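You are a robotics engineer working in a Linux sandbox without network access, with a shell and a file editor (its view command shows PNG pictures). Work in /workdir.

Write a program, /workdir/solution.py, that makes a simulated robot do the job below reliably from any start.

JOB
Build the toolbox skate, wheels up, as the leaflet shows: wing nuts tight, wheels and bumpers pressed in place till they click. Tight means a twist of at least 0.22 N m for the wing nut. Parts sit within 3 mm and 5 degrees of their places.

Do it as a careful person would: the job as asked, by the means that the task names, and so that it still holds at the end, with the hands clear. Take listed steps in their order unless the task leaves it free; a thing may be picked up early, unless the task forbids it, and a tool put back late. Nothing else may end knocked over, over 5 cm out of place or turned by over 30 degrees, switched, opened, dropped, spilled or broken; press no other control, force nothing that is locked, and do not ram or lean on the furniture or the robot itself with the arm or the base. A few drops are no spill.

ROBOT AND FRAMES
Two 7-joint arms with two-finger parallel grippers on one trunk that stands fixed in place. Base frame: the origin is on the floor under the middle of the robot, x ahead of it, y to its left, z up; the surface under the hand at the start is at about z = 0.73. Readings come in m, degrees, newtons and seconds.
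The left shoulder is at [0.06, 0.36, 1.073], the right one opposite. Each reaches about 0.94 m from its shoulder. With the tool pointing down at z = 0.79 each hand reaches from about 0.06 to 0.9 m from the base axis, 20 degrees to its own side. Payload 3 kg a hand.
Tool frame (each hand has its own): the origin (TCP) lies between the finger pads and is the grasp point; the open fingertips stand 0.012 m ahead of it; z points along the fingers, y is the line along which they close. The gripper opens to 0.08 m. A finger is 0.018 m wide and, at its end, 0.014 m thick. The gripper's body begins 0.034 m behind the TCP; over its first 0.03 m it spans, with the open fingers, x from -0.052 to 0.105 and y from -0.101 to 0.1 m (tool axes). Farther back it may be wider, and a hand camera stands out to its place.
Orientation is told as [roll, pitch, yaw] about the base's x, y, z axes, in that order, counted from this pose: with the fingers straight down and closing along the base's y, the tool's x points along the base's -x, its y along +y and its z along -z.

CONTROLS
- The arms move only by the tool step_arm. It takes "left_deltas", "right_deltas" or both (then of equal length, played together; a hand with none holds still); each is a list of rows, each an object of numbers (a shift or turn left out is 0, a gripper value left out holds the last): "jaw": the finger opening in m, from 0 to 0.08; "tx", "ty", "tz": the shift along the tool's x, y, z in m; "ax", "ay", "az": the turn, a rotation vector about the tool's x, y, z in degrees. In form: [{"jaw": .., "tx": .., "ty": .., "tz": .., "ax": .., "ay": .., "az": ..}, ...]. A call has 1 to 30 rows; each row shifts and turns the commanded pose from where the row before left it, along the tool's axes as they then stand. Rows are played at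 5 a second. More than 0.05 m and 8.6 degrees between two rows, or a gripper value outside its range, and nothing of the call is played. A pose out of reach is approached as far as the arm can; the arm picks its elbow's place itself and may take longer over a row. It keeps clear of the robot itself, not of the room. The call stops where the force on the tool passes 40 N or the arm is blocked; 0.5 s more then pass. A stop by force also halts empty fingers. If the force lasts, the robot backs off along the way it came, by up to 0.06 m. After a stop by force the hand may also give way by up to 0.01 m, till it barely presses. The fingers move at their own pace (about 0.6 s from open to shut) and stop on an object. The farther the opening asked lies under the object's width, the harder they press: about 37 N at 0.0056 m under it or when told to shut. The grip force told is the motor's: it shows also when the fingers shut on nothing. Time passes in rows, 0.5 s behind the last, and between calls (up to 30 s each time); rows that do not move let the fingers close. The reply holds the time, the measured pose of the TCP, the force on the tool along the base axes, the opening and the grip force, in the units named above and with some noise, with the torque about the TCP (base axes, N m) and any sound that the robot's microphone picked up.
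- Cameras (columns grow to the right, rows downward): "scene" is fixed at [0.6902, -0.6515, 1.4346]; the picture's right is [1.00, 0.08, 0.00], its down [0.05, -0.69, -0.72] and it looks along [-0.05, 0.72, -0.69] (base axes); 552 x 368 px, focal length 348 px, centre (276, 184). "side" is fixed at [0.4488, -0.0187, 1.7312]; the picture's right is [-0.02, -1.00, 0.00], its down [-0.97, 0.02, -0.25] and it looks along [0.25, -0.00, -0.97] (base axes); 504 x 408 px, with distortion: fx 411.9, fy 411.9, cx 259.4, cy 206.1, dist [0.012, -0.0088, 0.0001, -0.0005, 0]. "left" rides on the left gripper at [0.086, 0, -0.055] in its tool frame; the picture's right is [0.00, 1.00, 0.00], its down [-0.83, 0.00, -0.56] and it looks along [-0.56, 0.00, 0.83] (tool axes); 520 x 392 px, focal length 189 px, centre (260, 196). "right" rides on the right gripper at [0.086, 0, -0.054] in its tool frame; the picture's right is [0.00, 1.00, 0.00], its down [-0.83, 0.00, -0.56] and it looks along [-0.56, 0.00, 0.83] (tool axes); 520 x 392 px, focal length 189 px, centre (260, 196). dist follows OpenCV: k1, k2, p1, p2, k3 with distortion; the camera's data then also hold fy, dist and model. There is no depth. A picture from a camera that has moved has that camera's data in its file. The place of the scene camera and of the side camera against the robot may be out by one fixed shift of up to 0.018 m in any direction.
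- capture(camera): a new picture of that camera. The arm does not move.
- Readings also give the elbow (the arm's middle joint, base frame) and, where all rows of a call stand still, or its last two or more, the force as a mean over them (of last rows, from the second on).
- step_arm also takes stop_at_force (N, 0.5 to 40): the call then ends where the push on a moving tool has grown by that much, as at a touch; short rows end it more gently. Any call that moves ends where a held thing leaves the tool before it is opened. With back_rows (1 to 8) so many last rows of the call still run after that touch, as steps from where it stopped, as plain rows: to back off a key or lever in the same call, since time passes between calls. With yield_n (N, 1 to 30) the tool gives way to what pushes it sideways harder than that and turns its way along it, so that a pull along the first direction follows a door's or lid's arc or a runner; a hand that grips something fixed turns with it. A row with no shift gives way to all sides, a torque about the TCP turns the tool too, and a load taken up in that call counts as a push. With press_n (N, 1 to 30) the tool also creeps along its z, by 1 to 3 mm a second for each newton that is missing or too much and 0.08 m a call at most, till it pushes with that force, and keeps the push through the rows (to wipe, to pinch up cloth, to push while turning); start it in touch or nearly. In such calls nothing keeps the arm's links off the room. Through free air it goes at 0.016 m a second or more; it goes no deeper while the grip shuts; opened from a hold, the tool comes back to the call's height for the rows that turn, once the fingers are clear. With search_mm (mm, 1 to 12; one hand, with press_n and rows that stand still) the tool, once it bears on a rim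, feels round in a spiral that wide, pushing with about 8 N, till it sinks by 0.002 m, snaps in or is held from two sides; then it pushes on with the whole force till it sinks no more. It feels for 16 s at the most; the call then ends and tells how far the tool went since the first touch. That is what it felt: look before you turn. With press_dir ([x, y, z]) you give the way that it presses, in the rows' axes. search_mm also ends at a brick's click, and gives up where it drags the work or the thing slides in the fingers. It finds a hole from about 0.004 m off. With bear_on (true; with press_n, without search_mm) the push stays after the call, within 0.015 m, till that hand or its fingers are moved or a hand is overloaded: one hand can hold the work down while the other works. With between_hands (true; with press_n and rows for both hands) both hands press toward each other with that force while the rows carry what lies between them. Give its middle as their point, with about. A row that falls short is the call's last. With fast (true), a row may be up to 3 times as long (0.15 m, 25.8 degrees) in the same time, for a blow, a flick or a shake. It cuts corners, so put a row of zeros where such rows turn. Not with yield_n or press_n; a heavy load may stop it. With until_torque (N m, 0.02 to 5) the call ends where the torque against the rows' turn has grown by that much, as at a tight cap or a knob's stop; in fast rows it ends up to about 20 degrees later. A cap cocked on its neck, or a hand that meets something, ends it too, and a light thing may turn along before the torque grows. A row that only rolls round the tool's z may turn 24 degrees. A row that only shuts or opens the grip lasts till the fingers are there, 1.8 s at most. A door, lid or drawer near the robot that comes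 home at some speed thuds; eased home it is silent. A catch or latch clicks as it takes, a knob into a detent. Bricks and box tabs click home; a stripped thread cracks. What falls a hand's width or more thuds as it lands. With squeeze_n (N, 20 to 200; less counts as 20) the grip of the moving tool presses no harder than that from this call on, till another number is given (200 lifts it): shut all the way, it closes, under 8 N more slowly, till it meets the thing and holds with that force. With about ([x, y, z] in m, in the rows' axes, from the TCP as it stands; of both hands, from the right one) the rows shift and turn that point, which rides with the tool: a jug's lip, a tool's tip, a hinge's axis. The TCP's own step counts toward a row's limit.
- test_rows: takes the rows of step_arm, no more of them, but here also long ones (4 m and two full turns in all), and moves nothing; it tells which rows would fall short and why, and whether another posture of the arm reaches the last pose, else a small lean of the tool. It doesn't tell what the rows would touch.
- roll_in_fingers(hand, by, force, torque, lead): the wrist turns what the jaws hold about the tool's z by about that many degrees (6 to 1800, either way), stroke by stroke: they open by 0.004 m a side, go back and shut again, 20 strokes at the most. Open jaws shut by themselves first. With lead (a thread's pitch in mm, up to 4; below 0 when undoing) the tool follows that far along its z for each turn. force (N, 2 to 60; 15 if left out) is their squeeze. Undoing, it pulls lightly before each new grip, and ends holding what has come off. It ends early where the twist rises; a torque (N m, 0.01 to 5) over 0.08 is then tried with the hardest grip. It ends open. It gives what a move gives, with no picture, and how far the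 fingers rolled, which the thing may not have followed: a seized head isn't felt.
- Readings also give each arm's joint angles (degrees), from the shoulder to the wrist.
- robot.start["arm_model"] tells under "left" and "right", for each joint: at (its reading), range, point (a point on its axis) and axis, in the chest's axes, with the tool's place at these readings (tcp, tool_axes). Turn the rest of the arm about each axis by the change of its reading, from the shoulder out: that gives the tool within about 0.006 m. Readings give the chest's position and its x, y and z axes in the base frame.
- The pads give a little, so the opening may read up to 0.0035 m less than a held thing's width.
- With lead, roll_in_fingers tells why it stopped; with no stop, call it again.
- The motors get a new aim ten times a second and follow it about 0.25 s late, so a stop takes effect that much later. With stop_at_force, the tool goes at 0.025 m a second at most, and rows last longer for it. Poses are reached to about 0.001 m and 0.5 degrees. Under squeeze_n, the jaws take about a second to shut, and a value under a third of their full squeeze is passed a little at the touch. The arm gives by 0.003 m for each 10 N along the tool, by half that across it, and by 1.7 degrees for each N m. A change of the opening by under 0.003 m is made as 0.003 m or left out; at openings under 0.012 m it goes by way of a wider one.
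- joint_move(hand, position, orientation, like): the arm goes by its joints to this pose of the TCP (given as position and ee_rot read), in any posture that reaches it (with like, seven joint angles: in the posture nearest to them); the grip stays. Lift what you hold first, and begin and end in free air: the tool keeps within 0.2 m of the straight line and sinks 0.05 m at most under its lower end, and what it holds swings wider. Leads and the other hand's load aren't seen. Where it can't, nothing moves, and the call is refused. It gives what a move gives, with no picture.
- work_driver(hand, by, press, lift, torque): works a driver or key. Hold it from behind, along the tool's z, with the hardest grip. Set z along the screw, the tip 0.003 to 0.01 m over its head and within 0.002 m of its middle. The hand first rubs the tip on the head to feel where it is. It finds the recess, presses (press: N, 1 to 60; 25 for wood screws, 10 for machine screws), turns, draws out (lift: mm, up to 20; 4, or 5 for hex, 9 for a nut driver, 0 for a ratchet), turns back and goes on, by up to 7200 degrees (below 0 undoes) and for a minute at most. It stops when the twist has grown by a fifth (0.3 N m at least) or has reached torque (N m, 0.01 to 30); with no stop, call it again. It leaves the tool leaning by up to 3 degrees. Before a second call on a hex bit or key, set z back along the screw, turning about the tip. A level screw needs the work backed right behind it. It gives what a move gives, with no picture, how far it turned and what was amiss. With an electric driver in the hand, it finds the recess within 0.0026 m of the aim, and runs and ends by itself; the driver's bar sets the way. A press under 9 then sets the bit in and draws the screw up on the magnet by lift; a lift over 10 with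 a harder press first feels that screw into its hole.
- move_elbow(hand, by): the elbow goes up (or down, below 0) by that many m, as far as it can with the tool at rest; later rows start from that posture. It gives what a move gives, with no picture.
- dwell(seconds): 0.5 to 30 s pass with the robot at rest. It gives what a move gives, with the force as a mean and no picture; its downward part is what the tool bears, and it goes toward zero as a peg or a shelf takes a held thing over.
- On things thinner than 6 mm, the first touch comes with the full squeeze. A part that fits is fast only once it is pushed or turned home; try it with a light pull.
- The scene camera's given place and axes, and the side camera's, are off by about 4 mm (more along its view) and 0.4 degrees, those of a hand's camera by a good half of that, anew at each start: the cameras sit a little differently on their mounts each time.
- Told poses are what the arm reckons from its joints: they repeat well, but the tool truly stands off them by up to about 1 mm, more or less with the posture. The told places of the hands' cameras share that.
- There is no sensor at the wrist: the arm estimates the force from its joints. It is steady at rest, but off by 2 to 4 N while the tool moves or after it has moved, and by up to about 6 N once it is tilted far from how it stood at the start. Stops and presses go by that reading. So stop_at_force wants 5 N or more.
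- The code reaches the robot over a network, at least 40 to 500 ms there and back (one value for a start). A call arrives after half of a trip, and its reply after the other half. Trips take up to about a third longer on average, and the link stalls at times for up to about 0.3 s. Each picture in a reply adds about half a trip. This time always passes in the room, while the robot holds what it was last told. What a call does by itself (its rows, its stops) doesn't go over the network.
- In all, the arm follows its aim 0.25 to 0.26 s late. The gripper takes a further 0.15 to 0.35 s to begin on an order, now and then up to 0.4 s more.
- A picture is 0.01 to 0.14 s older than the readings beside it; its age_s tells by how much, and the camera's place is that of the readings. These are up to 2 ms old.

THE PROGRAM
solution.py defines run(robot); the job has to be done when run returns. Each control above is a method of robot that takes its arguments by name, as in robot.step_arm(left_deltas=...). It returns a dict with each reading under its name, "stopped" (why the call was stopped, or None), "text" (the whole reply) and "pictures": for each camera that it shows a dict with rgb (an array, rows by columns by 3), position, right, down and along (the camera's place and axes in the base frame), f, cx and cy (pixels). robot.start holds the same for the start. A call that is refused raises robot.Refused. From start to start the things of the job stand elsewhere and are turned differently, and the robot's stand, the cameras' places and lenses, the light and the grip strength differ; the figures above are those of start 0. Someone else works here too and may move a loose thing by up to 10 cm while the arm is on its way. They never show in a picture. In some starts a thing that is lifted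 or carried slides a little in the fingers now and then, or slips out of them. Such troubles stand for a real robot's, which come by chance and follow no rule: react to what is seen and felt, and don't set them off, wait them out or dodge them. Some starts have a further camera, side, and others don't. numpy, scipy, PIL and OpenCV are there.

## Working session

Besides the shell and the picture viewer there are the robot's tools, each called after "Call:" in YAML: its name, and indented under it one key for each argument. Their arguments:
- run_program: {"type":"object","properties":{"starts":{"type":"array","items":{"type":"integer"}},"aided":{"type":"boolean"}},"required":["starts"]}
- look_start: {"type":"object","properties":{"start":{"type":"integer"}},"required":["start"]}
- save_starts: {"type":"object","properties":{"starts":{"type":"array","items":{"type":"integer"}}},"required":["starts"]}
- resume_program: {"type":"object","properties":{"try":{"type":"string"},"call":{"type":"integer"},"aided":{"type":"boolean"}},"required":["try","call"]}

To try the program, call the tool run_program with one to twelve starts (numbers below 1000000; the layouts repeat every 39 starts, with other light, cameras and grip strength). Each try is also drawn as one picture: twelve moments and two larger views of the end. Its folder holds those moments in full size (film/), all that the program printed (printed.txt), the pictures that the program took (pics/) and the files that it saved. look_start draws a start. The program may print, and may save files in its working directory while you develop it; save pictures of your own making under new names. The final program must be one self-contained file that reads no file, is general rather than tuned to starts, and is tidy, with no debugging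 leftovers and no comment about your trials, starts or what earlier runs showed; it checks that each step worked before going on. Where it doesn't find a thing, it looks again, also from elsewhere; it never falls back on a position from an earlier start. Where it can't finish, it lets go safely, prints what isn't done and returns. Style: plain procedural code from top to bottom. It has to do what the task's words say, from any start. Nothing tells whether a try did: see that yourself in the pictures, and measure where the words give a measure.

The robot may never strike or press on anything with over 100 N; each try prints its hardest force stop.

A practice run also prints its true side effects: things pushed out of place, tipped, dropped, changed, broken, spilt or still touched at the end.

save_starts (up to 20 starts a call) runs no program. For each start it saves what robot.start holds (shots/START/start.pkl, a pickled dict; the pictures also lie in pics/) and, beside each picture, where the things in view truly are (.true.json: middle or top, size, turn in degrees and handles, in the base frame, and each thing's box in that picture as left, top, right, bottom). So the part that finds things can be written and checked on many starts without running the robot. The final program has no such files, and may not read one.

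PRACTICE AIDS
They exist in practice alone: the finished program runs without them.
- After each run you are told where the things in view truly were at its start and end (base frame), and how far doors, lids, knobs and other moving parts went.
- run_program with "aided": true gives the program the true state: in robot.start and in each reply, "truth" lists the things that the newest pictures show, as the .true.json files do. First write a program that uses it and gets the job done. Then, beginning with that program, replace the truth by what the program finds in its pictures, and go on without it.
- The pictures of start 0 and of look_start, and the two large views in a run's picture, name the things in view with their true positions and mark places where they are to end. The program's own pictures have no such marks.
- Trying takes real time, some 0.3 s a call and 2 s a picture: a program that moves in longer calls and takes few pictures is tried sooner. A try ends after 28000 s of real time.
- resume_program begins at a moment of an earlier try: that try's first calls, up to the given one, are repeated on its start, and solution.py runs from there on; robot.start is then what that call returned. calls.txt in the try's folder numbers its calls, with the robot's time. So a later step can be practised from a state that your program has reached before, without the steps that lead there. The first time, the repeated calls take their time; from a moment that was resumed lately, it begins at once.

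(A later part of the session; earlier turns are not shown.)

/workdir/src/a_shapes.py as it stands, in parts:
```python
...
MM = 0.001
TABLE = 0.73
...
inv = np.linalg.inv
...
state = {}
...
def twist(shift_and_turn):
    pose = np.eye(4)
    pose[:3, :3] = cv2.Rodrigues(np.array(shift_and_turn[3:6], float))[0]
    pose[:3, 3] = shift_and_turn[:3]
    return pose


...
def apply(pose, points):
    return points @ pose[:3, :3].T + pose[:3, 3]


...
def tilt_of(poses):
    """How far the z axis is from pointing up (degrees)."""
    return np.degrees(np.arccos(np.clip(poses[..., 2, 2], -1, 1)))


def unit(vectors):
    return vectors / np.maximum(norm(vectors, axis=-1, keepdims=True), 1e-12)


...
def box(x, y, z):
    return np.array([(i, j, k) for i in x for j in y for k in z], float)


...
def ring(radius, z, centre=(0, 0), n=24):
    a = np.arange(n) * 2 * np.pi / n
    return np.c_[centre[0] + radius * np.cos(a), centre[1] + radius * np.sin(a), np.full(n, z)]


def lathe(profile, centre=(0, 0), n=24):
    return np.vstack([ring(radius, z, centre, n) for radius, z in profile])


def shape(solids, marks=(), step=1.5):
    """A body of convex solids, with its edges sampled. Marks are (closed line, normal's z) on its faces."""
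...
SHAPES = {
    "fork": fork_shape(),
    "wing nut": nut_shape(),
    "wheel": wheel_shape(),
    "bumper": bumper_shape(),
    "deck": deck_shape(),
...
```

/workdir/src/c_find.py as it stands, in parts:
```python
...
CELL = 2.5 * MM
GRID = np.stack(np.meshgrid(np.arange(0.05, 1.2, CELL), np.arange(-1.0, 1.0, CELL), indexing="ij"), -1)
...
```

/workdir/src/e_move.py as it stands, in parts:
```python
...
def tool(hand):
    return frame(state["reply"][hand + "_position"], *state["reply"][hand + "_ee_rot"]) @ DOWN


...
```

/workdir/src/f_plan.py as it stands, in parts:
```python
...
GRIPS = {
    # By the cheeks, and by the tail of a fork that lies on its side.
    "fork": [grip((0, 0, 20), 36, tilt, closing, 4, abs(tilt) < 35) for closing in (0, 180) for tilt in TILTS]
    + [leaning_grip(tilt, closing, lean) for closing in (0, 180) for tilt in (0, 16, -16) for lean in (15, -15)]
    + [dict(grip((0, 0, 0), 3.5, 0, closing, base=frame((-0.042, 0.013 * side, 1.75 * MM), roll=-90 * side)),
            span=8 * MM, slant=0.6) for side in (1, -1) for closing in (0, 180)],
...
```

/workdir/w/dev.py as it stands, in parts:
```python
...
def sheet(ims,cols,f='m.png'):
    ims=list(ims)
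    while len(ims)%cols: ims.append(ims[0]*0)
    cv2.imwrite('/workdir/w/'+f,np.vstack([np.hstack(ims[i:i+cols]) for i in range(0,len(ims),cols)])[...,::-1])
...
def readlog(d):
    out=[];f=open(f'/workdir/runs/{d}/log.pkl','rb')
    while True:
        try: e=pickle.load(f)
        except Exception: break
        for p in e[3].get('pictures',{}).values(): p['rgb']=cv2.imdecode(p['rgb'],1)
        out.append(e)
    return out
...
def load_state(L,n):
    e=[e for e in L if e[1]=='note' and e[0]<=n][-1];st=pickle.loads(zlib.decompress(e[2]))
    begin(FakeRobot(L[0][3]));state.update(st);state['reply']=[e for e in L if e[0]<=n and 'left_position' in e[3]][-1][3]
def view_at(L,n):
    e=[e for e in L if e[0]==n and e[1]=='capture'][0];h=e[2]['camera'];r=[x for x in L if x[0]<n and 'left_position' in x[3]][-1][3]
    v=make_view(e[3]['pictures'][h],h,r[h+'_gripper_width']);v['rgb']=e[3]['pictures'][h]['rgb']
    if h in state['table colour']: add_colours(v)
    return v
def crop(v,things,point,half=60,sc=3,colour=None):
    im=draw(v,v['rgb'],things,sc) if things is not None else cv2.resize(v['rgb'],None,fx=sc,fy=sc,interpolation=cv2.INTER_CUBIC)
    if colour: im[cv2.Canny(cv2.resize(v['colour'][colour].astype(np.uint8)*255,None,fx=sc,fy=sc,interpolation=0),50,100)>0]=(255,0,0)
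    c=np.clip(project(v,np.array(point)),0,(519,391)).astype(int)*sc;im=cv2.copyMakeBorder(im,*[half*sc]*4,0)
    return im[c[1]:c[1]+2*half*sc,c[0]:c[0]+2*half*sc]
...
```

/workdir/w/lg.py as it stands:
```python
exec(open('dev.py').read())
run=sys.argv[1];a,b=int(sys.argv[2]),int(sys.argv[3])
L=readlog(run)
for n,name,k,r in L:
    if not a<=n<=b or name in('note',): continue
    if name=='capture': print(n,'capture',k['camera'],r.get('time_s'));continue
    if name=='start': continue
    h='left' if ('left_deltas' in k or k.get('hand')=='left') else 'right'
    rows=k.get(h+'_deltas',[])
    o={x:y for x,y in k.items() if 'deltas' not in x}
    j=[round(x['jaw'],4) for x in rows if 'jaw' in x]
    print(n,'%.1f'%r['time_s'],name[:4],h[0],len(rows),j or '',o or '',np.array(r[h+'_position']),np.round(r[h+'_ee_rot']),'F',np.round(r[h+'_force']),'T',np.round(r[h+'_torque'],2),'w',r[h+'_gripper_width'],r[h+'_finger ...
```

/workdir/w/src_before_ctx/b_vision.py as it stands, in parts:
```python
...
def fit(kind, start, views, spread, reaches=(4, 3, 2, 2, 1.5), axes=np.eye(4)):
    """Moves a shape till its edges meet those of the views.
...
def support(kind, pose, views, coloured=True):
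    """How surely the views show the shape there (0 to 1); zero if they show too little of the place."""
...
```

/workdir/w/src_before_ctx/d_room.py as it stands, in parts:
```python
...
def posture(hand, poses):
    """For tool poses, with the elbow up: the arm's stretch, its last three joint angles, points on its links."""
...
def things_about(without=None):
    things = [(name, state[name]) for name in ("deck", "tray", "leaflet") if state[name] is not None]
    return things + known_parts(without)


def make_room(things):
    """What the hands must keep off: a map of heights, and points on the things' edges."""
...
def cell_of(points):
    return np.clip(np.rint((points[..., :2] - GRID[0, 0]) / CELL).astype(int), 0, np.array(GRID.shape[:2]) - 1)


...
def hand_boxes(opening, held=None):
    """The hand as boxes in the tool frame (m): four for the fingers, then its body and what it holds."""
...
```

View /workdir/w/m.png

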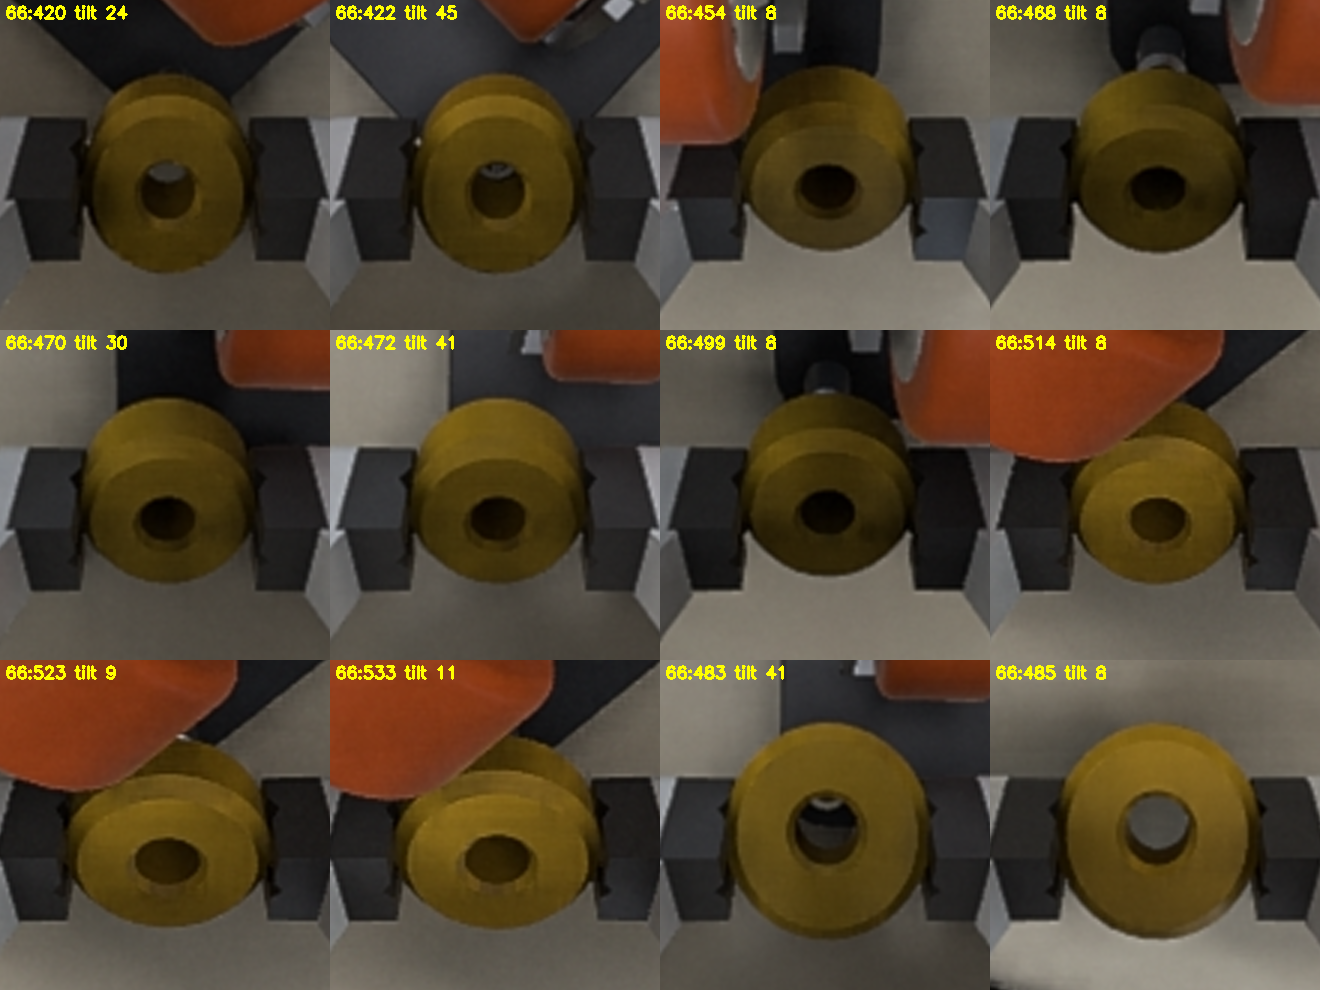

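```bash
cd /workdir/w; sed -n 1,254p ../src/b_vision.py
```

```text
# ---------------------------------------------------------------- pictures

def told_camera(picture):
    u, _, v = np.linalg.svd(np.array([picture["right"], picture["down"], picture["along"]]).T)
    pose = np.eye(4)
    pose[:3, :3], pose[:3, 3] = u @ v, picture["position"]
    return pose


def camera(view):
    return view["told"] @ state["mount error"][view["hand"]]


def to_pixels(view, points):
    """Points in the camera's frame as (column, row)."""
    return view["centre"] + view["f"] * points[..., :2] / np.maximum(points[..., 2:], 0.005)


def project(view, points):
    return to_pixels(view, apply(inv(camera(view)), points))


def pixel_values(image, pixels):
    """The image at these pixels; zero outside it."""
    columns = np.clip(np.rint(pixels[..., 0]), -1, image.shape[1]).astype(int)
    rows = np.clip(np.rint(pixels[..., 1]), -1, image.shape[0]).astype(int)
    inside = (columns >= 0) & (columns < image.shape[1]) & (rows >= 0) & (rows < image.shape[0])
    return image[rows * inside, columns * inside] * inside


def silhouette(view, solids, margin=0):
    """The pixels that convex solids (base frame) cover."""
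    mask = np.zeros(view["lab"].shape[:2], np.uint8)
    to_camera = inv(camera(view))
    for corners in solids:
        corners = apply(to_camera, corners)
        if corners[:, 2].min() > 0.01:
            outline = cv2.convexHull(np.rint(to_pixels(view, corners) * 8).astype(np.int32))
            cv2.fillConvexPoly(mask, outline, 1, shift=3)
    return cv2.dilate(mask, disc(margin)) > 0


def disc(radius):
    size = 2 * int(round(radius)) + 1
    return cv2.getStructuringElement(cv2.MORPH_ELLIPSE, (size, size))


def solids_at(kind, pose):
    return [apply(pose, corners) for corners in SHAPES[kind]["solids"]]


def make_view(picture, hand, opening):
    """Prepares a picture: its colours, how strong its edges are in 12 directions, and its unhidden part."""
    rgb = picture["rgb"].astype(np.float32)
    lab = cv2.GaussianBlur(cv2.cvtColor(rgb / 255, cv2.COLOR_RGB2Lab), (0, 0), 0.6)
    log = np.log(cv2.GaussianBlur(rgb, (0, 0), 0.8) + 4)
    across = cv2.Sobel(lab, cv2.CV_32F, 1, 0) / 4
    down = cv2.Sobel(lab, cv2.CV_32F, 0, 1) / 4
    grain = np.median(np.sqrt((across ** 2 + down ** 2).sum(2)))
    slopes = [norm(across * np.float32(np.cos(a)) + down * np.float32(np.sin(a)), axis=2)
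              for a in np.arange(12) * np.pi / 12]
    edges = [(255 * np.maximum(slopes[i] - slopes[i - 6], 0) / (slopes[i] + slopes[i - 6] + 3 * grain + 1)).astype(np.uint8)
             for i in range(12)]
    told = told_camera(picture)
    view = dict(hand=hand, told=told, tool=told @ inv(state["mount"][hand]), f=picture["f"], lab=lab, grain=grain,
                centre=np.array([picture["cx"], picture["cy"]]) - 0.5, edges=np.array(edges),
                warm=log[..., 0] - log[..., 2], red=log[..., 0] - log[..., 1], light=log.mean(2), opening=opening)
    mask_hand(view)
    return view


def mask_hand(view):
    palm = box((-21, 21), (-102, 102), (-34.5, -60)) * MM
    solids = [apply(view["tool"], corners) for corners in finger_solids(view["opening"]) + [palm]]
    view["clear"] = ~silhouette(view, solids, 2 if view["hand"] in state["calibrated"] else 12)
    view["clear"][:4] = view["clear"][:, :4] = view["clear"][:, -4:] = False


def add_colours(view):
    """Marks the pixels that have each kind's colour, judged against the table's own."""
    warm, red, deck_light = state["table colour"][view["hand"]]
    plain = (abs(view["warm"] - warm - 0.025) < 0.08) & (abs(view["red"] - red) < 0.06) & view["clear"]
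    small = cv2.resize(np.dstack([plain * (view["warm"] - warm), plain]), None, fx=0.125, fy=0.125,
                       interpolation=cv2.INTER_AREA)
    drift = cv2.resize(cv2.GaussianBlur(small, (0, 0), 5), plain.shape[::-1])
    warm = view["warm"] - warm - drift[..., 0] / (drift[..., 1] + 0.05)
    red = view["red"] - red
    orange = (warm > 0.45) & (red > 0.45)
    yellow = (red < 0.4) & (warm > 2.5 * red)
    steel = (warm < -0.08) & (warm > -0.5) & (abs(red + 0.03) < 0.12) & (view["light"] > deck_light + 0.2)
    view["colour"] = {"fork": steel, "wing nut": yellow & (warm > 0.28), "wheel": orange, "bumper": yellow & (warm > 0.5),
                      "tray": (warm > 0.25) & ~orange,
                      "table": (warm > -0.07) & (warm < 0.25) & (abs(red) < 0.12)}


def hiding(view, things):
    """A copy of the view without the pixels that these (kind, pose) cover."""
    solids = [corners for kind, pose in things for corners in solids_at(kind, pose)]
    return dict(view, clear=view["clear"] & ~silhouette(view, solids, 2))


# ---------------------------------------------------------------- fitting outlines

def visible_edges(kind, eye):
    """The edge samples of a shape that are seen from a point in its frame: points, directions, weights."""
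    samples = SHAPES[kind]["samples"]
    sight = eye - samples[:, :3]
    first, second = (sight * samples[:, 6:9]).sum(1) > 0, (sight * samples[:, 9:12]).sum(1) > 0
    samples = samples[(first != second) | (first & (samples[:, 12] > 0))]
    for planes in SHAPES[kind]["planes"]:
        depth = samples[:, :3] @ planes[:, :3].T + planes[:, 3] + 0.15 * MM
        rate = (eye - samples[:, :3]) @ planes[:, :3].T
        crossing = -depth / np.where(abs(rate) < 1e-12, 1e-12, rate)
        samples = samples[np.where(rate < 0, crossing, 0).max(1) >= np.where(rate >= 0, crossing, 1).min(1)]
    return samples[:, :3], samples[:, 3:6], samples[:, 13]


def outline(view, kind, pose):
    """The edges that the view should show: model points, pixels, normals in the picture, weights."""
    to_camera = inv(camera(view)) @ pose
    points, directions, weights = visible_edges(kind, inv(to_camera)[:3, 3])
    in_camera = apply(to_camera, points)
    pixels = to_pixels(view, in_camera)
    along = to_pixels(view, apply(to_camera, points + directions * 0.1 * MM)) - pixels
    weights = weights * np.minimum(norm(along, axis=1) * in_camera[:, 2] / (view["f"] * 0.1 * MM), 1)
    ahead = in_camera[:, 2] > 0.02
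    return points[ahead], pixels[ahead], unit(along[ahead, ::-1] * (-1, 1)), weights[ahead]


def direction_bins(normals):
    return np.rint(np.arctan2(normals[:, 1], normals[:, 0]) * 12 / np.pi).astype(int) % 12


def nearest_edges(view, pixels, normals, reach):
    """How far along each normal the picture's own edge lies, and how sure that is."""
    steps = np.arange(-reach - 1, reach + 1.01, 0.5)
    along = normals[:, ::-1] * (-1, 1)
    profile = 0
    for aside in (-0.8, 0, 0.8):
        at = (pixels[:, None] + steps[:, None] * normals[:, None] + aside * along[:, None]).astype(np.float32)
        profile = profile + cv2.remap(view["lab"], at[..., 0], at[..., 1], cv2.INTER_CUBIC,
                                      borderMode=cv2.BORDER_REPLICATE) / 3
    slope, steps = norm(profile[:, 2:] - profile[:, :-2], axis=2), steps[1:-1]
    peaks = (slope[:, 1:-1] >= slope[:, :-2]) & (slope[:, 1:-1] > slope[:, 2:])
    merit = peaks * np.sqrt(slope[:, 1:-1]) * np.exp(-0.5 * (steps[1:-1] / (0.6 * reach)) ** 2)
    best, each = merit.argmax(1) + 1, np.arange(len(merit))
    a, b, c = slope[each, best - 1], slope[each, best], slope[each, best + 1]
    offsets = steps[best] + 0.25 * (a - c) / np.minimum(a - 2 * b + c, -1e-6)
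    return offsets, peaks.any(1) * b ** 2 / (b ** 2 + (2 + view["grain"]) ** 2)


def fit(kind, start, views, spread, reaches=(4, 3, 2, 2, 1.5), axes=np.eye(4)):
    """Moves a shape till its edges meet those of the views.

    Spread tells how far it may be off: three shifts (mm) along and three turns (degrees) about the axes.
    With six more values the mount of the views' camera is corrected as well.
    """
    spread = np.maximum(spread, 0.01) * np.resize([MM] * 3 + [np.pi / 180] * 3, len(spread))
    pivot = shifted(axes, middle_of(kind, start) - axes[:3, 3])
    local = inv(pivot) @ start
    hand = views[0]["hand"]
    mount = state["mount error"][hand]
    x = np.zeros(len(spread))
    nudges = np.vstack([np.zeros(len(x)), np.eye(len(x)) * 1e-5])
    for reach in reaches:
        poses = np.array([pivot @ twist(x + nudge) @ local for nudge in nudges])
        mounts = np.array([inv(twist((x + nudge)[6:])) @ twist(x[6:]) if len(x) > 6 else np.eye(4) for nudge in nudges])
        rates, offsets, weights = [], [], []
        for view in views:
            points, pixels, normals, weight = outline(view, kind, poses[0])
            seen = pixel_values(view["clear"], pixels)
            if seen.any():
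                offset, sure = nearest_edges(view, pixels[seen], normals[seen], reach)
                moved = np.array([to_pixels(view, apply(m, points[seen])) for m in mounts @ inv(camera(view)) @ poses])
                rates.append(((moved[1:] - moved[0]) * normals[seen]).sum(2).T / 1e-5)
                offsets.append(offset)
                weights.append(weight[seen] * sure)
        if not rates:
            break
        rates, offsets, weights = np.vstack(rates), np.concatenate(offsets), np.concatenate(weights)
        change = np.zeros(len(x))
        for _ in range(6):
            weighted = rates.T * weights / (1 + ((offsets - rates @ change) * 3 / reach) ** 2) ** 2
            change = np.linalg.solve(weighted @ rates + np.diag(spread ** -2), weighted @ offsets - x / spread ** 2)
        x = x + change
        if len(x) > 6:
            state["mount error"][hand] = mount @ twist(x[6:])
    return pivot @ twist(x) @ local


def edge_support(view, kind, pose):
    """How well the view shows the shape's edges there (0 to 1), and the share of them that it can show."""
    _, pixels, normals, weights = outline(view, kind, pose)
    seen = pixel_values(view["clear"], pixels)
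    if not seen.any():
        return 0.0, 0.0
    pixels, normals = pixels[seen], normals[seen]
    offsets, _ = nearest_edges(view, pixels, normals, 2)
    at = np.clip(np.rint(pixels + offsets[:, None] * normals).astype(int), 0, np.array(view["clear"].shape[::-1]) - 1)
    strength = view["edges"][direction_bins(normals), at[:, 1], at[:, 0]]
    support = np.minimum(strength / 100, 1) / (1 + (offsets / 1.1) ** 4)
    return np.average(support, weights=weights[seen] + 1e-9), weights[seen].sum() / (weights.sum() + 1e-9)


def colour_support(view, kind, pose):
    """How well the shape's silhouette there agrees with a patch of the kind's colour (0 to 1)."""
    body = silhouette(view, solids_at(kind, pose))
    colour = view["colour"][kind]
    inner = body & view["clear"]
    if not inner.any():
        return 0.0
    near, far = (cv2.dilate(body.astype(np.uint8), disc(radius)) > 0 for radius in (2, 5))
    rim = far & ~near & view["clear"]
    filled = min(colour[inner].mean() / (0.48 if kind in ("wheel", "fork") else 0.75), 1)
    return filled * (1 - colour[rim].sum() / max(rim.sum(), 1))


def support(kind, pose, views, coloured=True):
    """How surely the views show the shape there (0 to 1); zero if they show too little of the place."""
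    total = weight = 0
    for view in views:
        edges, share = edge_support(view, kind, pose)
        if share > 0.25:
            total += share * edges * (np.sqrt(colour_support(view, kind, pose)) if coloured else 1)
            weight += share
    return total / weight if weight > 0.3 else 0.0


def match(kind, poses, views, radius, step, plane=np.eye(3)[:2]):
    """Slides each pose over a patch of a plane and gives its best place, the best matches first."""
    ticks = np.arange(-radius, radius + 1e-6, step) * MM
    shifts = np.array([(x, y) for x in ticks for y in ticks]) @ plane
    found = []
    for view in views:
        if "soft edges" not in view:
            soft = [cv2.GaussianBlur(cv2.dilate(np.minimum(edge, 150), disc(1)), (0, 0), 0.8) for edge in view["edges"]]
            view["soft edges"] = np.array(soft)
    for pose in poses:
        total, weight = np.zeros(len(shifts)), np.zeros(len(shifts))
        for view in views:
            points, _, normals, weights = outline(view, kind, pose)
            some = slice(0, None, 1 + len(points) // 120)
            to_camera = inv(camera(view))
            moved = apply(to_camera @ pose, points[some]) + (shifts @ to_camera[:3, :3].T)[:, None]
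            at = np.clip(np.rint(to_pixels(view, moved)), 0, np.array(view["clear"].shape[::-1]) - 1).astype(int)
            seen = view["clear"][at[..., 1], at[..., 0]]
            weights = weights[some] / (weights[some].sum() + 1e-9)
            total += (view["soft edges"][direction_bins(normals[some]), at[..., 1], at[..., 0]] * seen) @ weights
            weight += seen @ weights
        scores = total / (weight + 0.15 * len(views))
        found.append((scores.max(), shifted(pose, shifts[scores.argmax()])))
    return [pose for _, pose in sorted(found, key=lambda item: -item[0])]
```

```bash
cd /workdir/w; cat > t21.py <<'E'
exec(open('dev.py').read())
def cases(kind='bumper'):
    for d in sorted(glob.glob('/workdir/runs/01[34]_*')):
        d=os.path.basename(d);L=None;num=None;first=False
        if not os.path.exists(f'/workdir/runs/{d}/notes.txt'): continue
        for line in open(f'/workdir/runs/{d}/notes.txt'):
            w=line.split()
            if w[2]=='PLAN': num=int(w[6]) if w[3]==kind else None;first=True
            if w[2:5]==['in','hand',kind] and first and num is not None and num<len(GRIPS[kind]):
                first=False;L=L or readlog(d);n=int(w[0]);load_state(L,n)
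                yield d,n,num,view_at(L,n)
def scaled(sx,sy,sz=1):
    body=lathe([(14,-7),(17,-4.5),(17,4.5),(14,7)],n=48)*(sx,sy,sz)
    return shape([body],[(ring(5.35,7*k,n=16)*(sx,sy,sz),k) for k in (1,-1)],2)
if __name__=='__main__':
    S={(sx,sy):scaled(sx,sy) for sx in (0.96,1,1.04,1.08) for sy in (.82,.86,.9,.94,1)}
    ims=[]
    for d,n,num,v in cases():
        if not d.startswith('014'): continue
        at=v['tool'];exp=at@inv(GRIPS['bumper'][num]['held']);res=[]
        ahead=unit(np.cross(at[:3,1],(0,0,1)));axes=np.eye(4);axes[:3,:3]=np.c_[ahead,at[:3,1],np.cross(ahead,at[:3,1])]
        for k,s in S.items():
            SHAPES['bumper']=s
            p=fit('bumper',exp,[v],(1,1,.5,.3,.7,.3),(5,4,3,2,1.5),axes);res.append((support('bumper',p,[v],False),k,axes[:3,:3].T@(p-exp)[:3,3]/MM,p))
        res.sort(key=lambda r:-r[0]);print(d,n,num,'w %.1f'%(v['opening']/MM),*['%.2f %s %s'%(r[0],r[1],r[2].round(1)) for r in res[:2]])
        SHAPES['bumper']=S[res[0][1]];ims.append(crop(v,[('bumper',res[0][3])],apply(at,np.array([0,0,.005])),45,4))
    sheet(ims[::3][:12],4)
E
time python3 t21.py
```

```text
014_start2 440 8 w 29.4 0.87 (1.08, 0.9) [ 0.1 -0.3  0.8] 0.86 (1.08, 0.94) [ 0.2 -0.2  0.9]
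014_start2 460 1 w 29.5 0.75 (1.04, 0.9) [1.  0.  0.2] 0.72 (1.04, 0.86) [0.9 0.2 0.3]
014_start2 476 1 w 29.3 0.75 (1.04, 0.9) [ 1.5 -0.5  0.3] 0.70 (1, 0.9) [ 1.  -0.5  0.2]
014_start2 489 1 w 29.0 0.80 (1.04, 0.9) [ 1.2 -0.5  0.3] 0.77 (1.04, 0.86) [ 1.1 -0.4  0.4]
014_start5 356 1 w 28.8 0.81 (1.04, 0.86) [ 1.  -0.1  0.5] 0.80 (1.04, 0.9) [ 1.3 -0.1  0.3]
014_start5 367 2 w 28.3 0.76 (1.08, 0.94) [0.7 0.2 0.3] 0.74 (1.08, 0.9) [ 0.6 -0.1  0.3]
014_start5 382 1 w 28.3 0.69 (1.04, 0.86) [ 1.6 -0.7  0.5] 0.69 (1.04, 0.9) [ 1.7 -0.6  0.4]
014_start5 395 2 w 31.1 0.78 (1.04, 1) [ 0.4 -0.6  0.5] 0.77 (1.08, 1) [ 0.9 -0.7  0.4]
014_start56 384 1 w 29.2 0.68 (1.04, 0.9) [1.1 0.7 0.3] 0.62 (1.04, 0.86) [0.9 0.4 0.4]
014_start56 398 1 w 29.2 0.73 (1.04, 0.9) [1.4 0.9 0.4] 0.67 (1.04, 0.94) [1.5 0.7 0.4]
014_start56 409 1 w 28.8 0.75 (1.04, 0.9) [1.9 0.9 0.4] 0.74 (1.04, 0.86) [1.7 0.7 0.6]
014_start56 425 0 w 28.8 0.48 (1.04, 0.9) [ 1.  -0.6  0.3] 0.47 (1, 0.9) [ 0.8 -0.4  0.5]
014_start62 408 8 w 29.7 0.88 (1.04, 0.9) [-0.3 -0.4 -0.1] 0.88 (1, 0.9) [-0.5 -0.4 -0.1]
014_start62 424 1 w 29.4 0.76 (1.04, 0.9) [0.6 0.1 0.4] 0.74 (1.04, 0.94) [0.9 0.1 0.2]
014_start62 457 1 w 29.4 0.72 (1.04, 0.9) [ 0.8 -0.   0.2] 0.71 (1.04, 0.86) [0.6 0.2 0.3]
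014_start62 471 2 w 28.8 0.77 (1, 0.9) [-0.5 -0.6  0.1] 0.76 (1.04, 0.9) [-0.  -0.7 -0. ]
014_start63 352 1 w 29.5 0.80 (1.04, 0.9) [ 1.5 -0.6  0.3] 0.75 (1, 0.94) [ 1.1 -0.5  0.2]
014_start63 364 1 w 30.1 0.80 (1.04, 0.9) [-0.3 -0.6  0.1] 0.76 (1.04, 0.94) [-0.2 -0.4 -0. ]
014_start63 377 1 w 29.9 0.79 (1.04, 0.94) [ 1.2 -0.5  0.3] 0.78 (1.04, 0.9) [ 1.1 -0.5  0.4]
014_start63 392 3 w 29.8 0.89 (1, 0.9) [0.2 0.7 0.3] 0.88 (1, 0.94) [0.3 0.7 0.1]
014_start66 420 5 w 28.6 0.89 (1, 0.86) [1.9 0.2 0.4] 0.86 (1, 0.9) [2.  0.2 0.2]
014_start66 454 1 w 28.1 0.75 (1.04, 0.86) [1.4 0.2 0.3] 0.71 (1.04, 0.9) [1.6 0.3 0.2]
014_start66 468 1 w 28.6 0.71 (1.04, 0.86) [1.7 0.2 0.4] 0.66 (1.04, 0.9) [2.  0.1 0.2]
014_start66 499 1 w 28.1 0.82 (1, 0.86) [0.2 0.2 0.3] 0.81 (1.04, 0.86) [ 0.7  0.2 -0. ]
014_start66 514 1 w 28.8 0.70 (1.04, 0.86) [ 1.7 -0.1  0.6] 0.68 (1.04, 0.9) [ 2.  -0.3  0.4]
014_start74 390 1 w 30.3 0.77 (1.04, 0.9) [ 0.4 -0.7  0.1] 0.76 (1, 0.94) [ 0.1 -0.8  0.1]
014_start74 404 2 w 30.0 0.73 (1.08, 0.9) [ 0.7 -0.7  0.4] 0.72 (1.08, 0.94) [ 0.8 -0.5  0.4]
014_start74 429 1 w 29.7 0.77 (1, 0.9) [ 0.6 -0.7  0.4] 0.76 (1, 0.94) [ 0.8 -0.8  0.2]
014_start74 444 1 w 30.0 0.73 (1.04, 0.94) [1.  0.2 0.2] 0.72 (1.04, 0.9) [0.8 0.1 0.3]
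014_start74 456 3 w 30.3 0.81 (1, 0.94) [0.1 0.2 0.2] 0.78 (1.04, 0.94) [ 0.6  0.2 -0.2]
real	0m11.447s
user	0m10.967s
sys	0m0.411s
```

View /workdir/w/m.png

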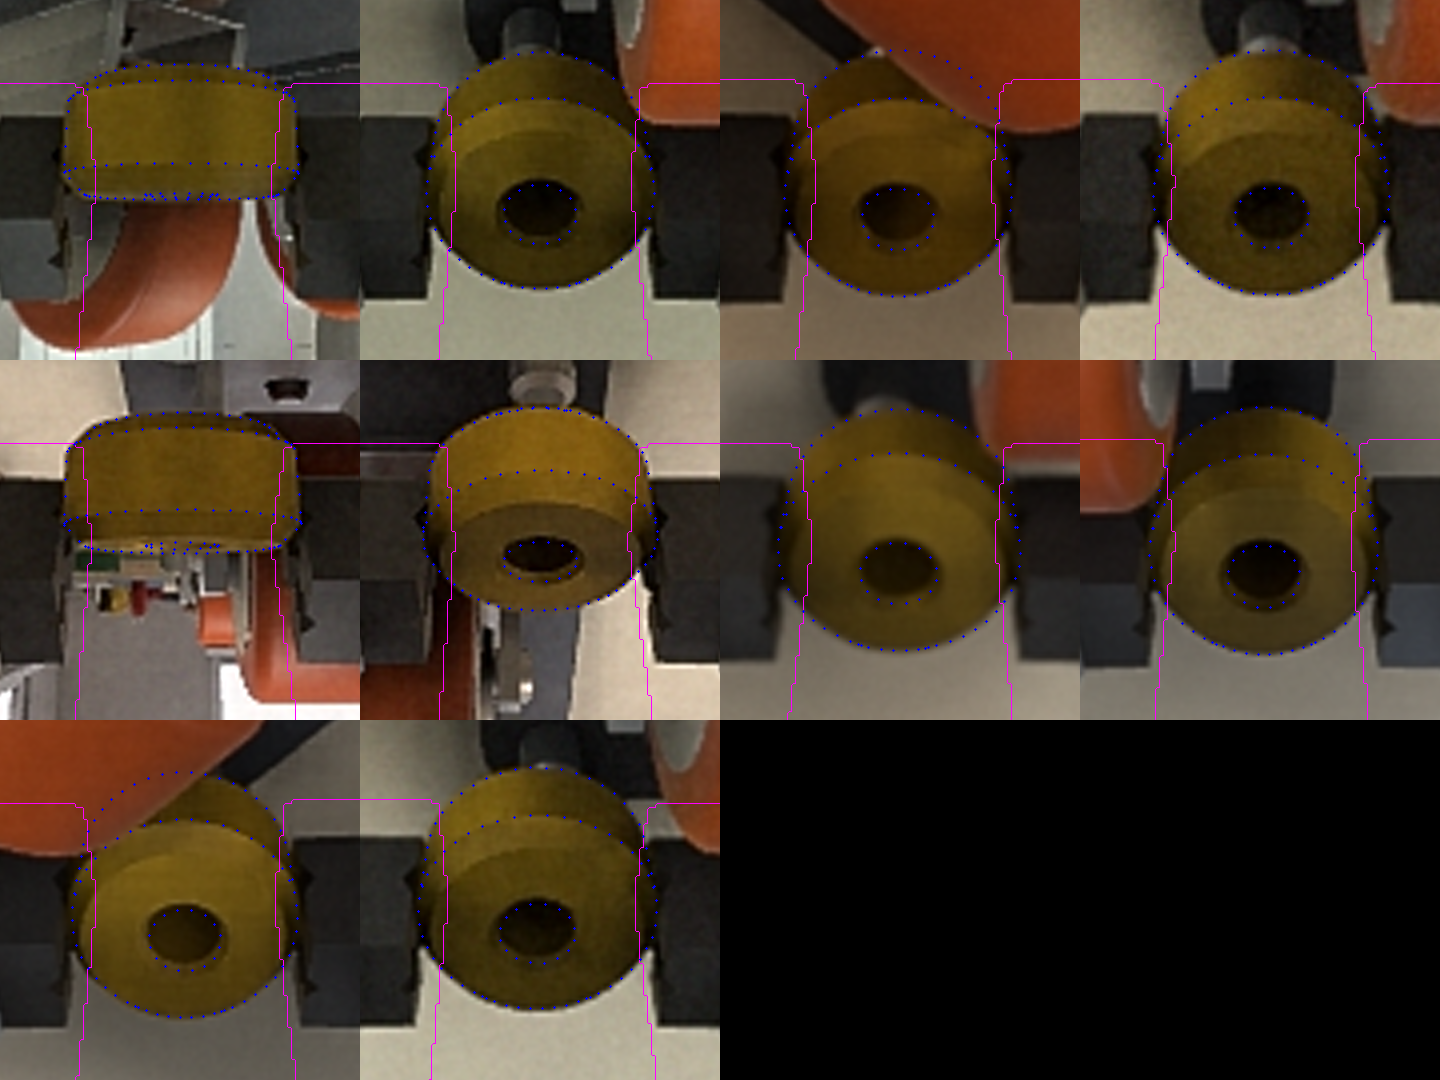

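```bash
cd /workdir/w; grep -A3 "wheel over" ../runs/014_start62/notes.txt ../runs/014_start66/notes.txt | grep -A1 "wheel over" | cut -c1-140; cat sub.py; grep -n "arm fell short" -B8 -A3 ../runs/014_start74/notes.txt | cut -c1-150;  python3 lg.py 014_start63 84 90 | cut -c1-250; grep -n "^8[0-9] \|^9[0-9] " ../runs/014_start63/notes.txt | cut -c1-150
```

```text
../runs/014_start62/notes.txt:317 920s wheel over 0.91
../runs/014_start62/notes.txt-318 922s press 22 0.91 snap [-2.5 -2.7 4.3]
--
../runs/014_start62/notes.txt:343 986s wheel over 1.79
../runs/014_start62/notes.txt-345 989s deck [0.7 0.5] [-1.9 -0.1 0.0]
--
../runs/014_start62/notes.txt:367 1044s wheel over 1.38
../runs/014_start62/notes.txt-368 1046s press 22 1.48 snap [-2.4 1.3 2.8]
--
../runs/014_start62/notes.txt:390 1096s wheel over 1.38
../runs/014_start62/notes.txt-391 1099s press 22 1.58 snap [-2.5 -0.8 3.7]
--
../runs/014_start66/notes.txt:325 1042s wheel over 0.82
../runs/014_start66/notes.txt-326 1044s press 22 1.02 snap [-1.6 3.2 2.3]
--
../runs/014_start66/notes.txt:350 1109s wheel over 1.31
../runs/014_start66/notes.txt-352 1113s deck [0.9 0.3] [-1.1 0.5 0.0]
--
../runs/014_start66/notes.txt:374 1188s wheel over 6.55
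../runs/014_start66/notes.txt-375 1191s press 22 1.55 snap [-3.8 2.6 1.0]
--
../runs/014_start66/notes.txt:409 1288s wheel over 0.61
../runs/014_start66/notes.txt-410 1291s press 22 1.11 snap [-3.0 1.3 5.9]
def sub(f,a,b,n=1):
    f='/workdir/src/'+f;s=open(f).read();assert s.count(a)>=1,(f,a);assert n!=1 or s.count(a)==1,('many',f,a);open(f,'w').write(s.replace(a,b))
def fn(f,name,new):
    import re
    f='/workdir/src/'+f;s=open(f).read();i=s.index('def '+name+'(');m=re.search(r'\n\n\n(?=\S)',s[i:]);j=i+m.start() if m else len(s.rstrip('\n'))
    open(f,'w').write(s[:i]+new.strip('\n')+s[j:])
44-78 211s refind wing nut 0.73 [-0.6 1.5 0.1] 1.00
45-81 217s grip wing nut 34.50 27.70 [-0.8 0.2 1.0]
46-83 228s elbow -33.02 [13.5 48.7 38.1 108.2 -15.5 40.4 -99.0]
47-84 229s elbow -14.82 [32.1 41.4 19.2 108.5 9.1 39.5 -114.7] [-0.9 -0.8 0.6]
48-86 234s set down wing nut False -0.04
49-92 250s spot wing nut [0.415 0.127 0.739] 0.77
50-92 250s PLAN wing nut right 1 0 1.58 [0.415 0.126 0.740]
51-95 262s refind wing nut 0.80 [-0.5 1.2 0.0] 0.32
52:95 262s FAILED the arm fell short
53-95 262s PLAN wing nut right 1 0 1.32 [0.672 -0.350 0.739]
54-97 269s refind wing nut 0.83 [-0.3 2.1 0.0] 0.91
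55-100 274s grip wing nut 16.20 27.60 [0.9 0.4 -0.1]
84 capture right None
85 245.8 step r 1   [ 0.9072 -0.3024  0.7964] [   1.   42. -136.] F [ 2.  0. -3.] T [ 0.19 -0.28  0.34] w 0.031 0.1 J   
86 248.7 step r 10  {'stop_at_force': 10} [ 0.9067 -0.3024  0.7471] [   1.   43. -137.] F [ 2. -1. -2.] T [ 0.24 -0.17  0.37] w 0.031 0.0 J   
87 250.9 step r 1 [0.0]  [ 0.9073 -0.3019  0.7472] [   1.   42. -137.] F [ 2. -1. -2.] T [ 0.2  -0.24  0.29] w 0.0027 29.9 J   
88 253.5 step r 30   [ 0.9066 -0.3016  0.8784] [   1.   42. -137.] F [ 0.  0. -2.] T [ 0.03 -0.3   0.14] w 0.0 23.5 J  stopped in row 8 (right hand): the held thing left the tool; the commanded pose is now the thud
89 256.1 step r 6 [0.0308]  [ 0.9058 -0.3012  0.9238] [   1.   42. -137.] F [ 2. -2. -3.] T [ 0.22 -0.19  0.19] w 0.031 0.0 J   
90 259.1 step r 10 [0.08]  [ 0.8369 -0.2957  0.8801] [ 14.  -1. -80.] F [ 2. -0. -0.] T [ 0.11 -0.03  0.02] w 0.08 0.0 J   
48:80 223s deck [0.9 0.4] [0.3 0.7 0.4]
49:80 223s seat fork 0.71 [0.1 -1.2 0.0]
50:80 223s PLAN wing nut right None 90 7.54 [0.920 -0.290 0.739]
51:81 236s unwind [-7.2 -6.9 -32.7 140.3 -5.1 46.1 -26.2]
52:82 238s unwound [-38.3 -6.2 -1.6 140.5 -0.2 45.6 -29.8]
53:84 244s refind wing nut 0.78 [-2.4 0.4 0.0] 0.09
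54:87 251s grip wing nut 2.70 29.90 [-0.1 0.8 0.4]
55:88 254s FAILED stopped in row 8 (right hand): the held thing left the tool; the comma
56:93 269s elbow -35.32 [-16.2 59.5 36.4 61.2 -36.8 54.9 -180.9]
57:94 271s elbow -18.08 [-6.8 55.0 18.9 62.4 -18.8 51.1 -187.5] [-0.0 0.4 1.2]
58:95 271s spot wing nut [0.760 -0.443 0.739] 0.55
```

```bash
cd /workdir/w; python3 lg.py 014_start74 93 97 j | cut -c1-300; cat > t22.py <<'E'
exec(open('dev.py').read())
L=readlog('014_start63');load_state(L,80)
e=[e for e in L if e[0]==88 and e[1]=='step_arm'][0]
r=[x for x in L if x[0]==87 and 'left_position' in x[3]][0][3];state['reply']=r
T=tool('right')
for row in e[2]['right_deltas']:
    T=T@twist(np.r_[[row.get(k,0) for k in ('tx','ty','tz')],np.radians([row.get(k,0) for k in ('ax','ay','az')])])
    print(T[:3,3].round(3),'%.0f'%(180-tilt_of(T)),np.array(posture('right',T[None])[:4])[:,0].round(3))
E
python3 t22.py
```

```text
93 256.9 step l 15   [0.4191 0.6609 0.9789] [-0.  0. 10.] F [ 1.  2. -2.] T [-0.36  0.14 -0.11] w 0.0801 0.0 J [-26  -6 -14 140  -2  46 -29]  
94 262.0 step r 21 [0.029]  [0.4167 0.127  0.7979] [ 0. -0. 60.] F [1. 0. 0.] T [-0.02  0.16  0.  ] w 0.0285 0.0 J [ 37  35  17 114 -18  32   6]  
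95 capture right None
96 268.6 step r 15 [0.029]  [ 0.6735 -0.35    0.7931] [-0.  0. 54.] F [0. 0. 0.] T [0.15 0.16 0.2 ] w 0.0285 0.0 J [-10  36  11 112 -12  33 -46]  
97 capture right None
[ 0.907 -0.302  0.766] 43 [ 0.7   58.509 30.8   92.907]
[ 0.907 -0.302  0.784] 43 [ 0.696 58.138 30.921 93.318]
[ 0.907 -0.302  0.803] 43 [ 0.692 57.533 31.153 93.99 ]
[ 0.907 -0.302  0.822] 43 [ 0.688 56.743 31.482 94.871]
[ 0.907 -0.302  0.84 ] 43 [ 0.685 55.802 31.901 95.922]
[ 0.907 -0.302  0.859] 43 [ 0.682 54.742 32.407 97.112]
[ 0.907 -0.302  0.878] 43 [ 0.68  53.587 32.998 98.417]
[ 0.907 -0.302  0.896] 43 [ 0.678 52.358 33.674 99.814]
[ 0.907 -0.302  0.896] 43 [ 0.678 52.358 33.674 99.814]
[ 0.893 -0.289  0.896] 41 [ 0.666 51.284 30.982 93.809]
[ 0.88  -0.275  0.896] 39 [ 0.654 49.545 28.471 88.606]
[ 0.866 -0.262  0.891] 37 [ 0.644 47.524 25.901 83.767]
[ 0.852 -0.248  0.871] 35 [ 0.635 46.284 22.768 78.218]
[ 0.838 -0.235  0.851] 33 [ 0.627 44.329 19.793 73.524]
[ 0.824 -0.222  0.831] 31 [ 0.62  41.359 17.009 69.949]
[ 0.811 -0.208  0.811] 29 [ 0.613 36.846 14.471 67.955]
[ 0.797 -0.195  0.791] 26 [ 0.607 29.963 12.268 68.254]
[ 0.783 -0.182  0.787] 24 [ 0.598 18.505 11.508 72.767]
[ 0.769 -0.168  0.796] 22 [ 0.588  6.086 12.763 78.126]
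[ 0.755 -0.155  0.805] 20 [ 0.581 -3.81  15.393 81.25 ]
[ 0.742 -0.141  0.825] 18 [  0.575 -10.376  19.78   81.433]
[ 0.728 -0.128  0.825] 16 [  0.574 -15.354  23.178  80.268]
[ 0.711 -0.119  0.825] 15 [  0.57  -19.036  26.419  77.773]
[ 0.693 -0.112  0.816] 14 [  0.566 -22.263  28.982  74.931]
[ 0.675 -0.104  0.796] 14 [  0.565 -25.219  30.975  72.031]
[ 0.658 -0.097  0.795] 15 [  0.562 -26.392  34.528  67.494]
[ 0.64  -0.09   0.795] 16 [  0.56  -26.968  38.208  62.479]
[ 0.622 -0.082  0.79 ] 18 [  0.559 -27.338  41.526  57.396]
[ 0.604 -0.075  0.799] 20 [  0.556 -26.792  45.857  51.382]
[ 0.587 -0.068  0.804] 22 [  0.555 -26.208  49.837  45.42 ]
```

```bash
cd /workdir/w; cat >> t22.py <<'E'
room=make_room(things_about());T=tool('right')
h=room['heights'];im=cv2.applyColorMap(np.clip((h-TABLE)/0.15*255,0,255).astype(np.uint8),cv2.COLORMAP_TURBO)
for b in hand_boxes(0.003):
    for p in apply(T,box(*b)): c=cell_of(p);im[c[0],c[1]]=255
print(state['leaflet'].round(3),CELL,GRID.shape)
cv2.imwrite('m.png',cv2.resize(im[::-1,::-1],None,fx=2,fy=2,interpolation=0))
E
python3 t22.py | tail -5
```

```text
[ 0.587 -0.068  0.804] 22 [  0.555 -26.208  49.837  45.42 ]
[[ 0.484 -0.009 -0.875  0.836]
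 [ 0.005  1.    -0.008 -0.038]
 [ 0.875 -0.     0.484  0.735]
 [ 0.     0.     0.     1.   ]] 0.0025 (460, 800, 2)
```

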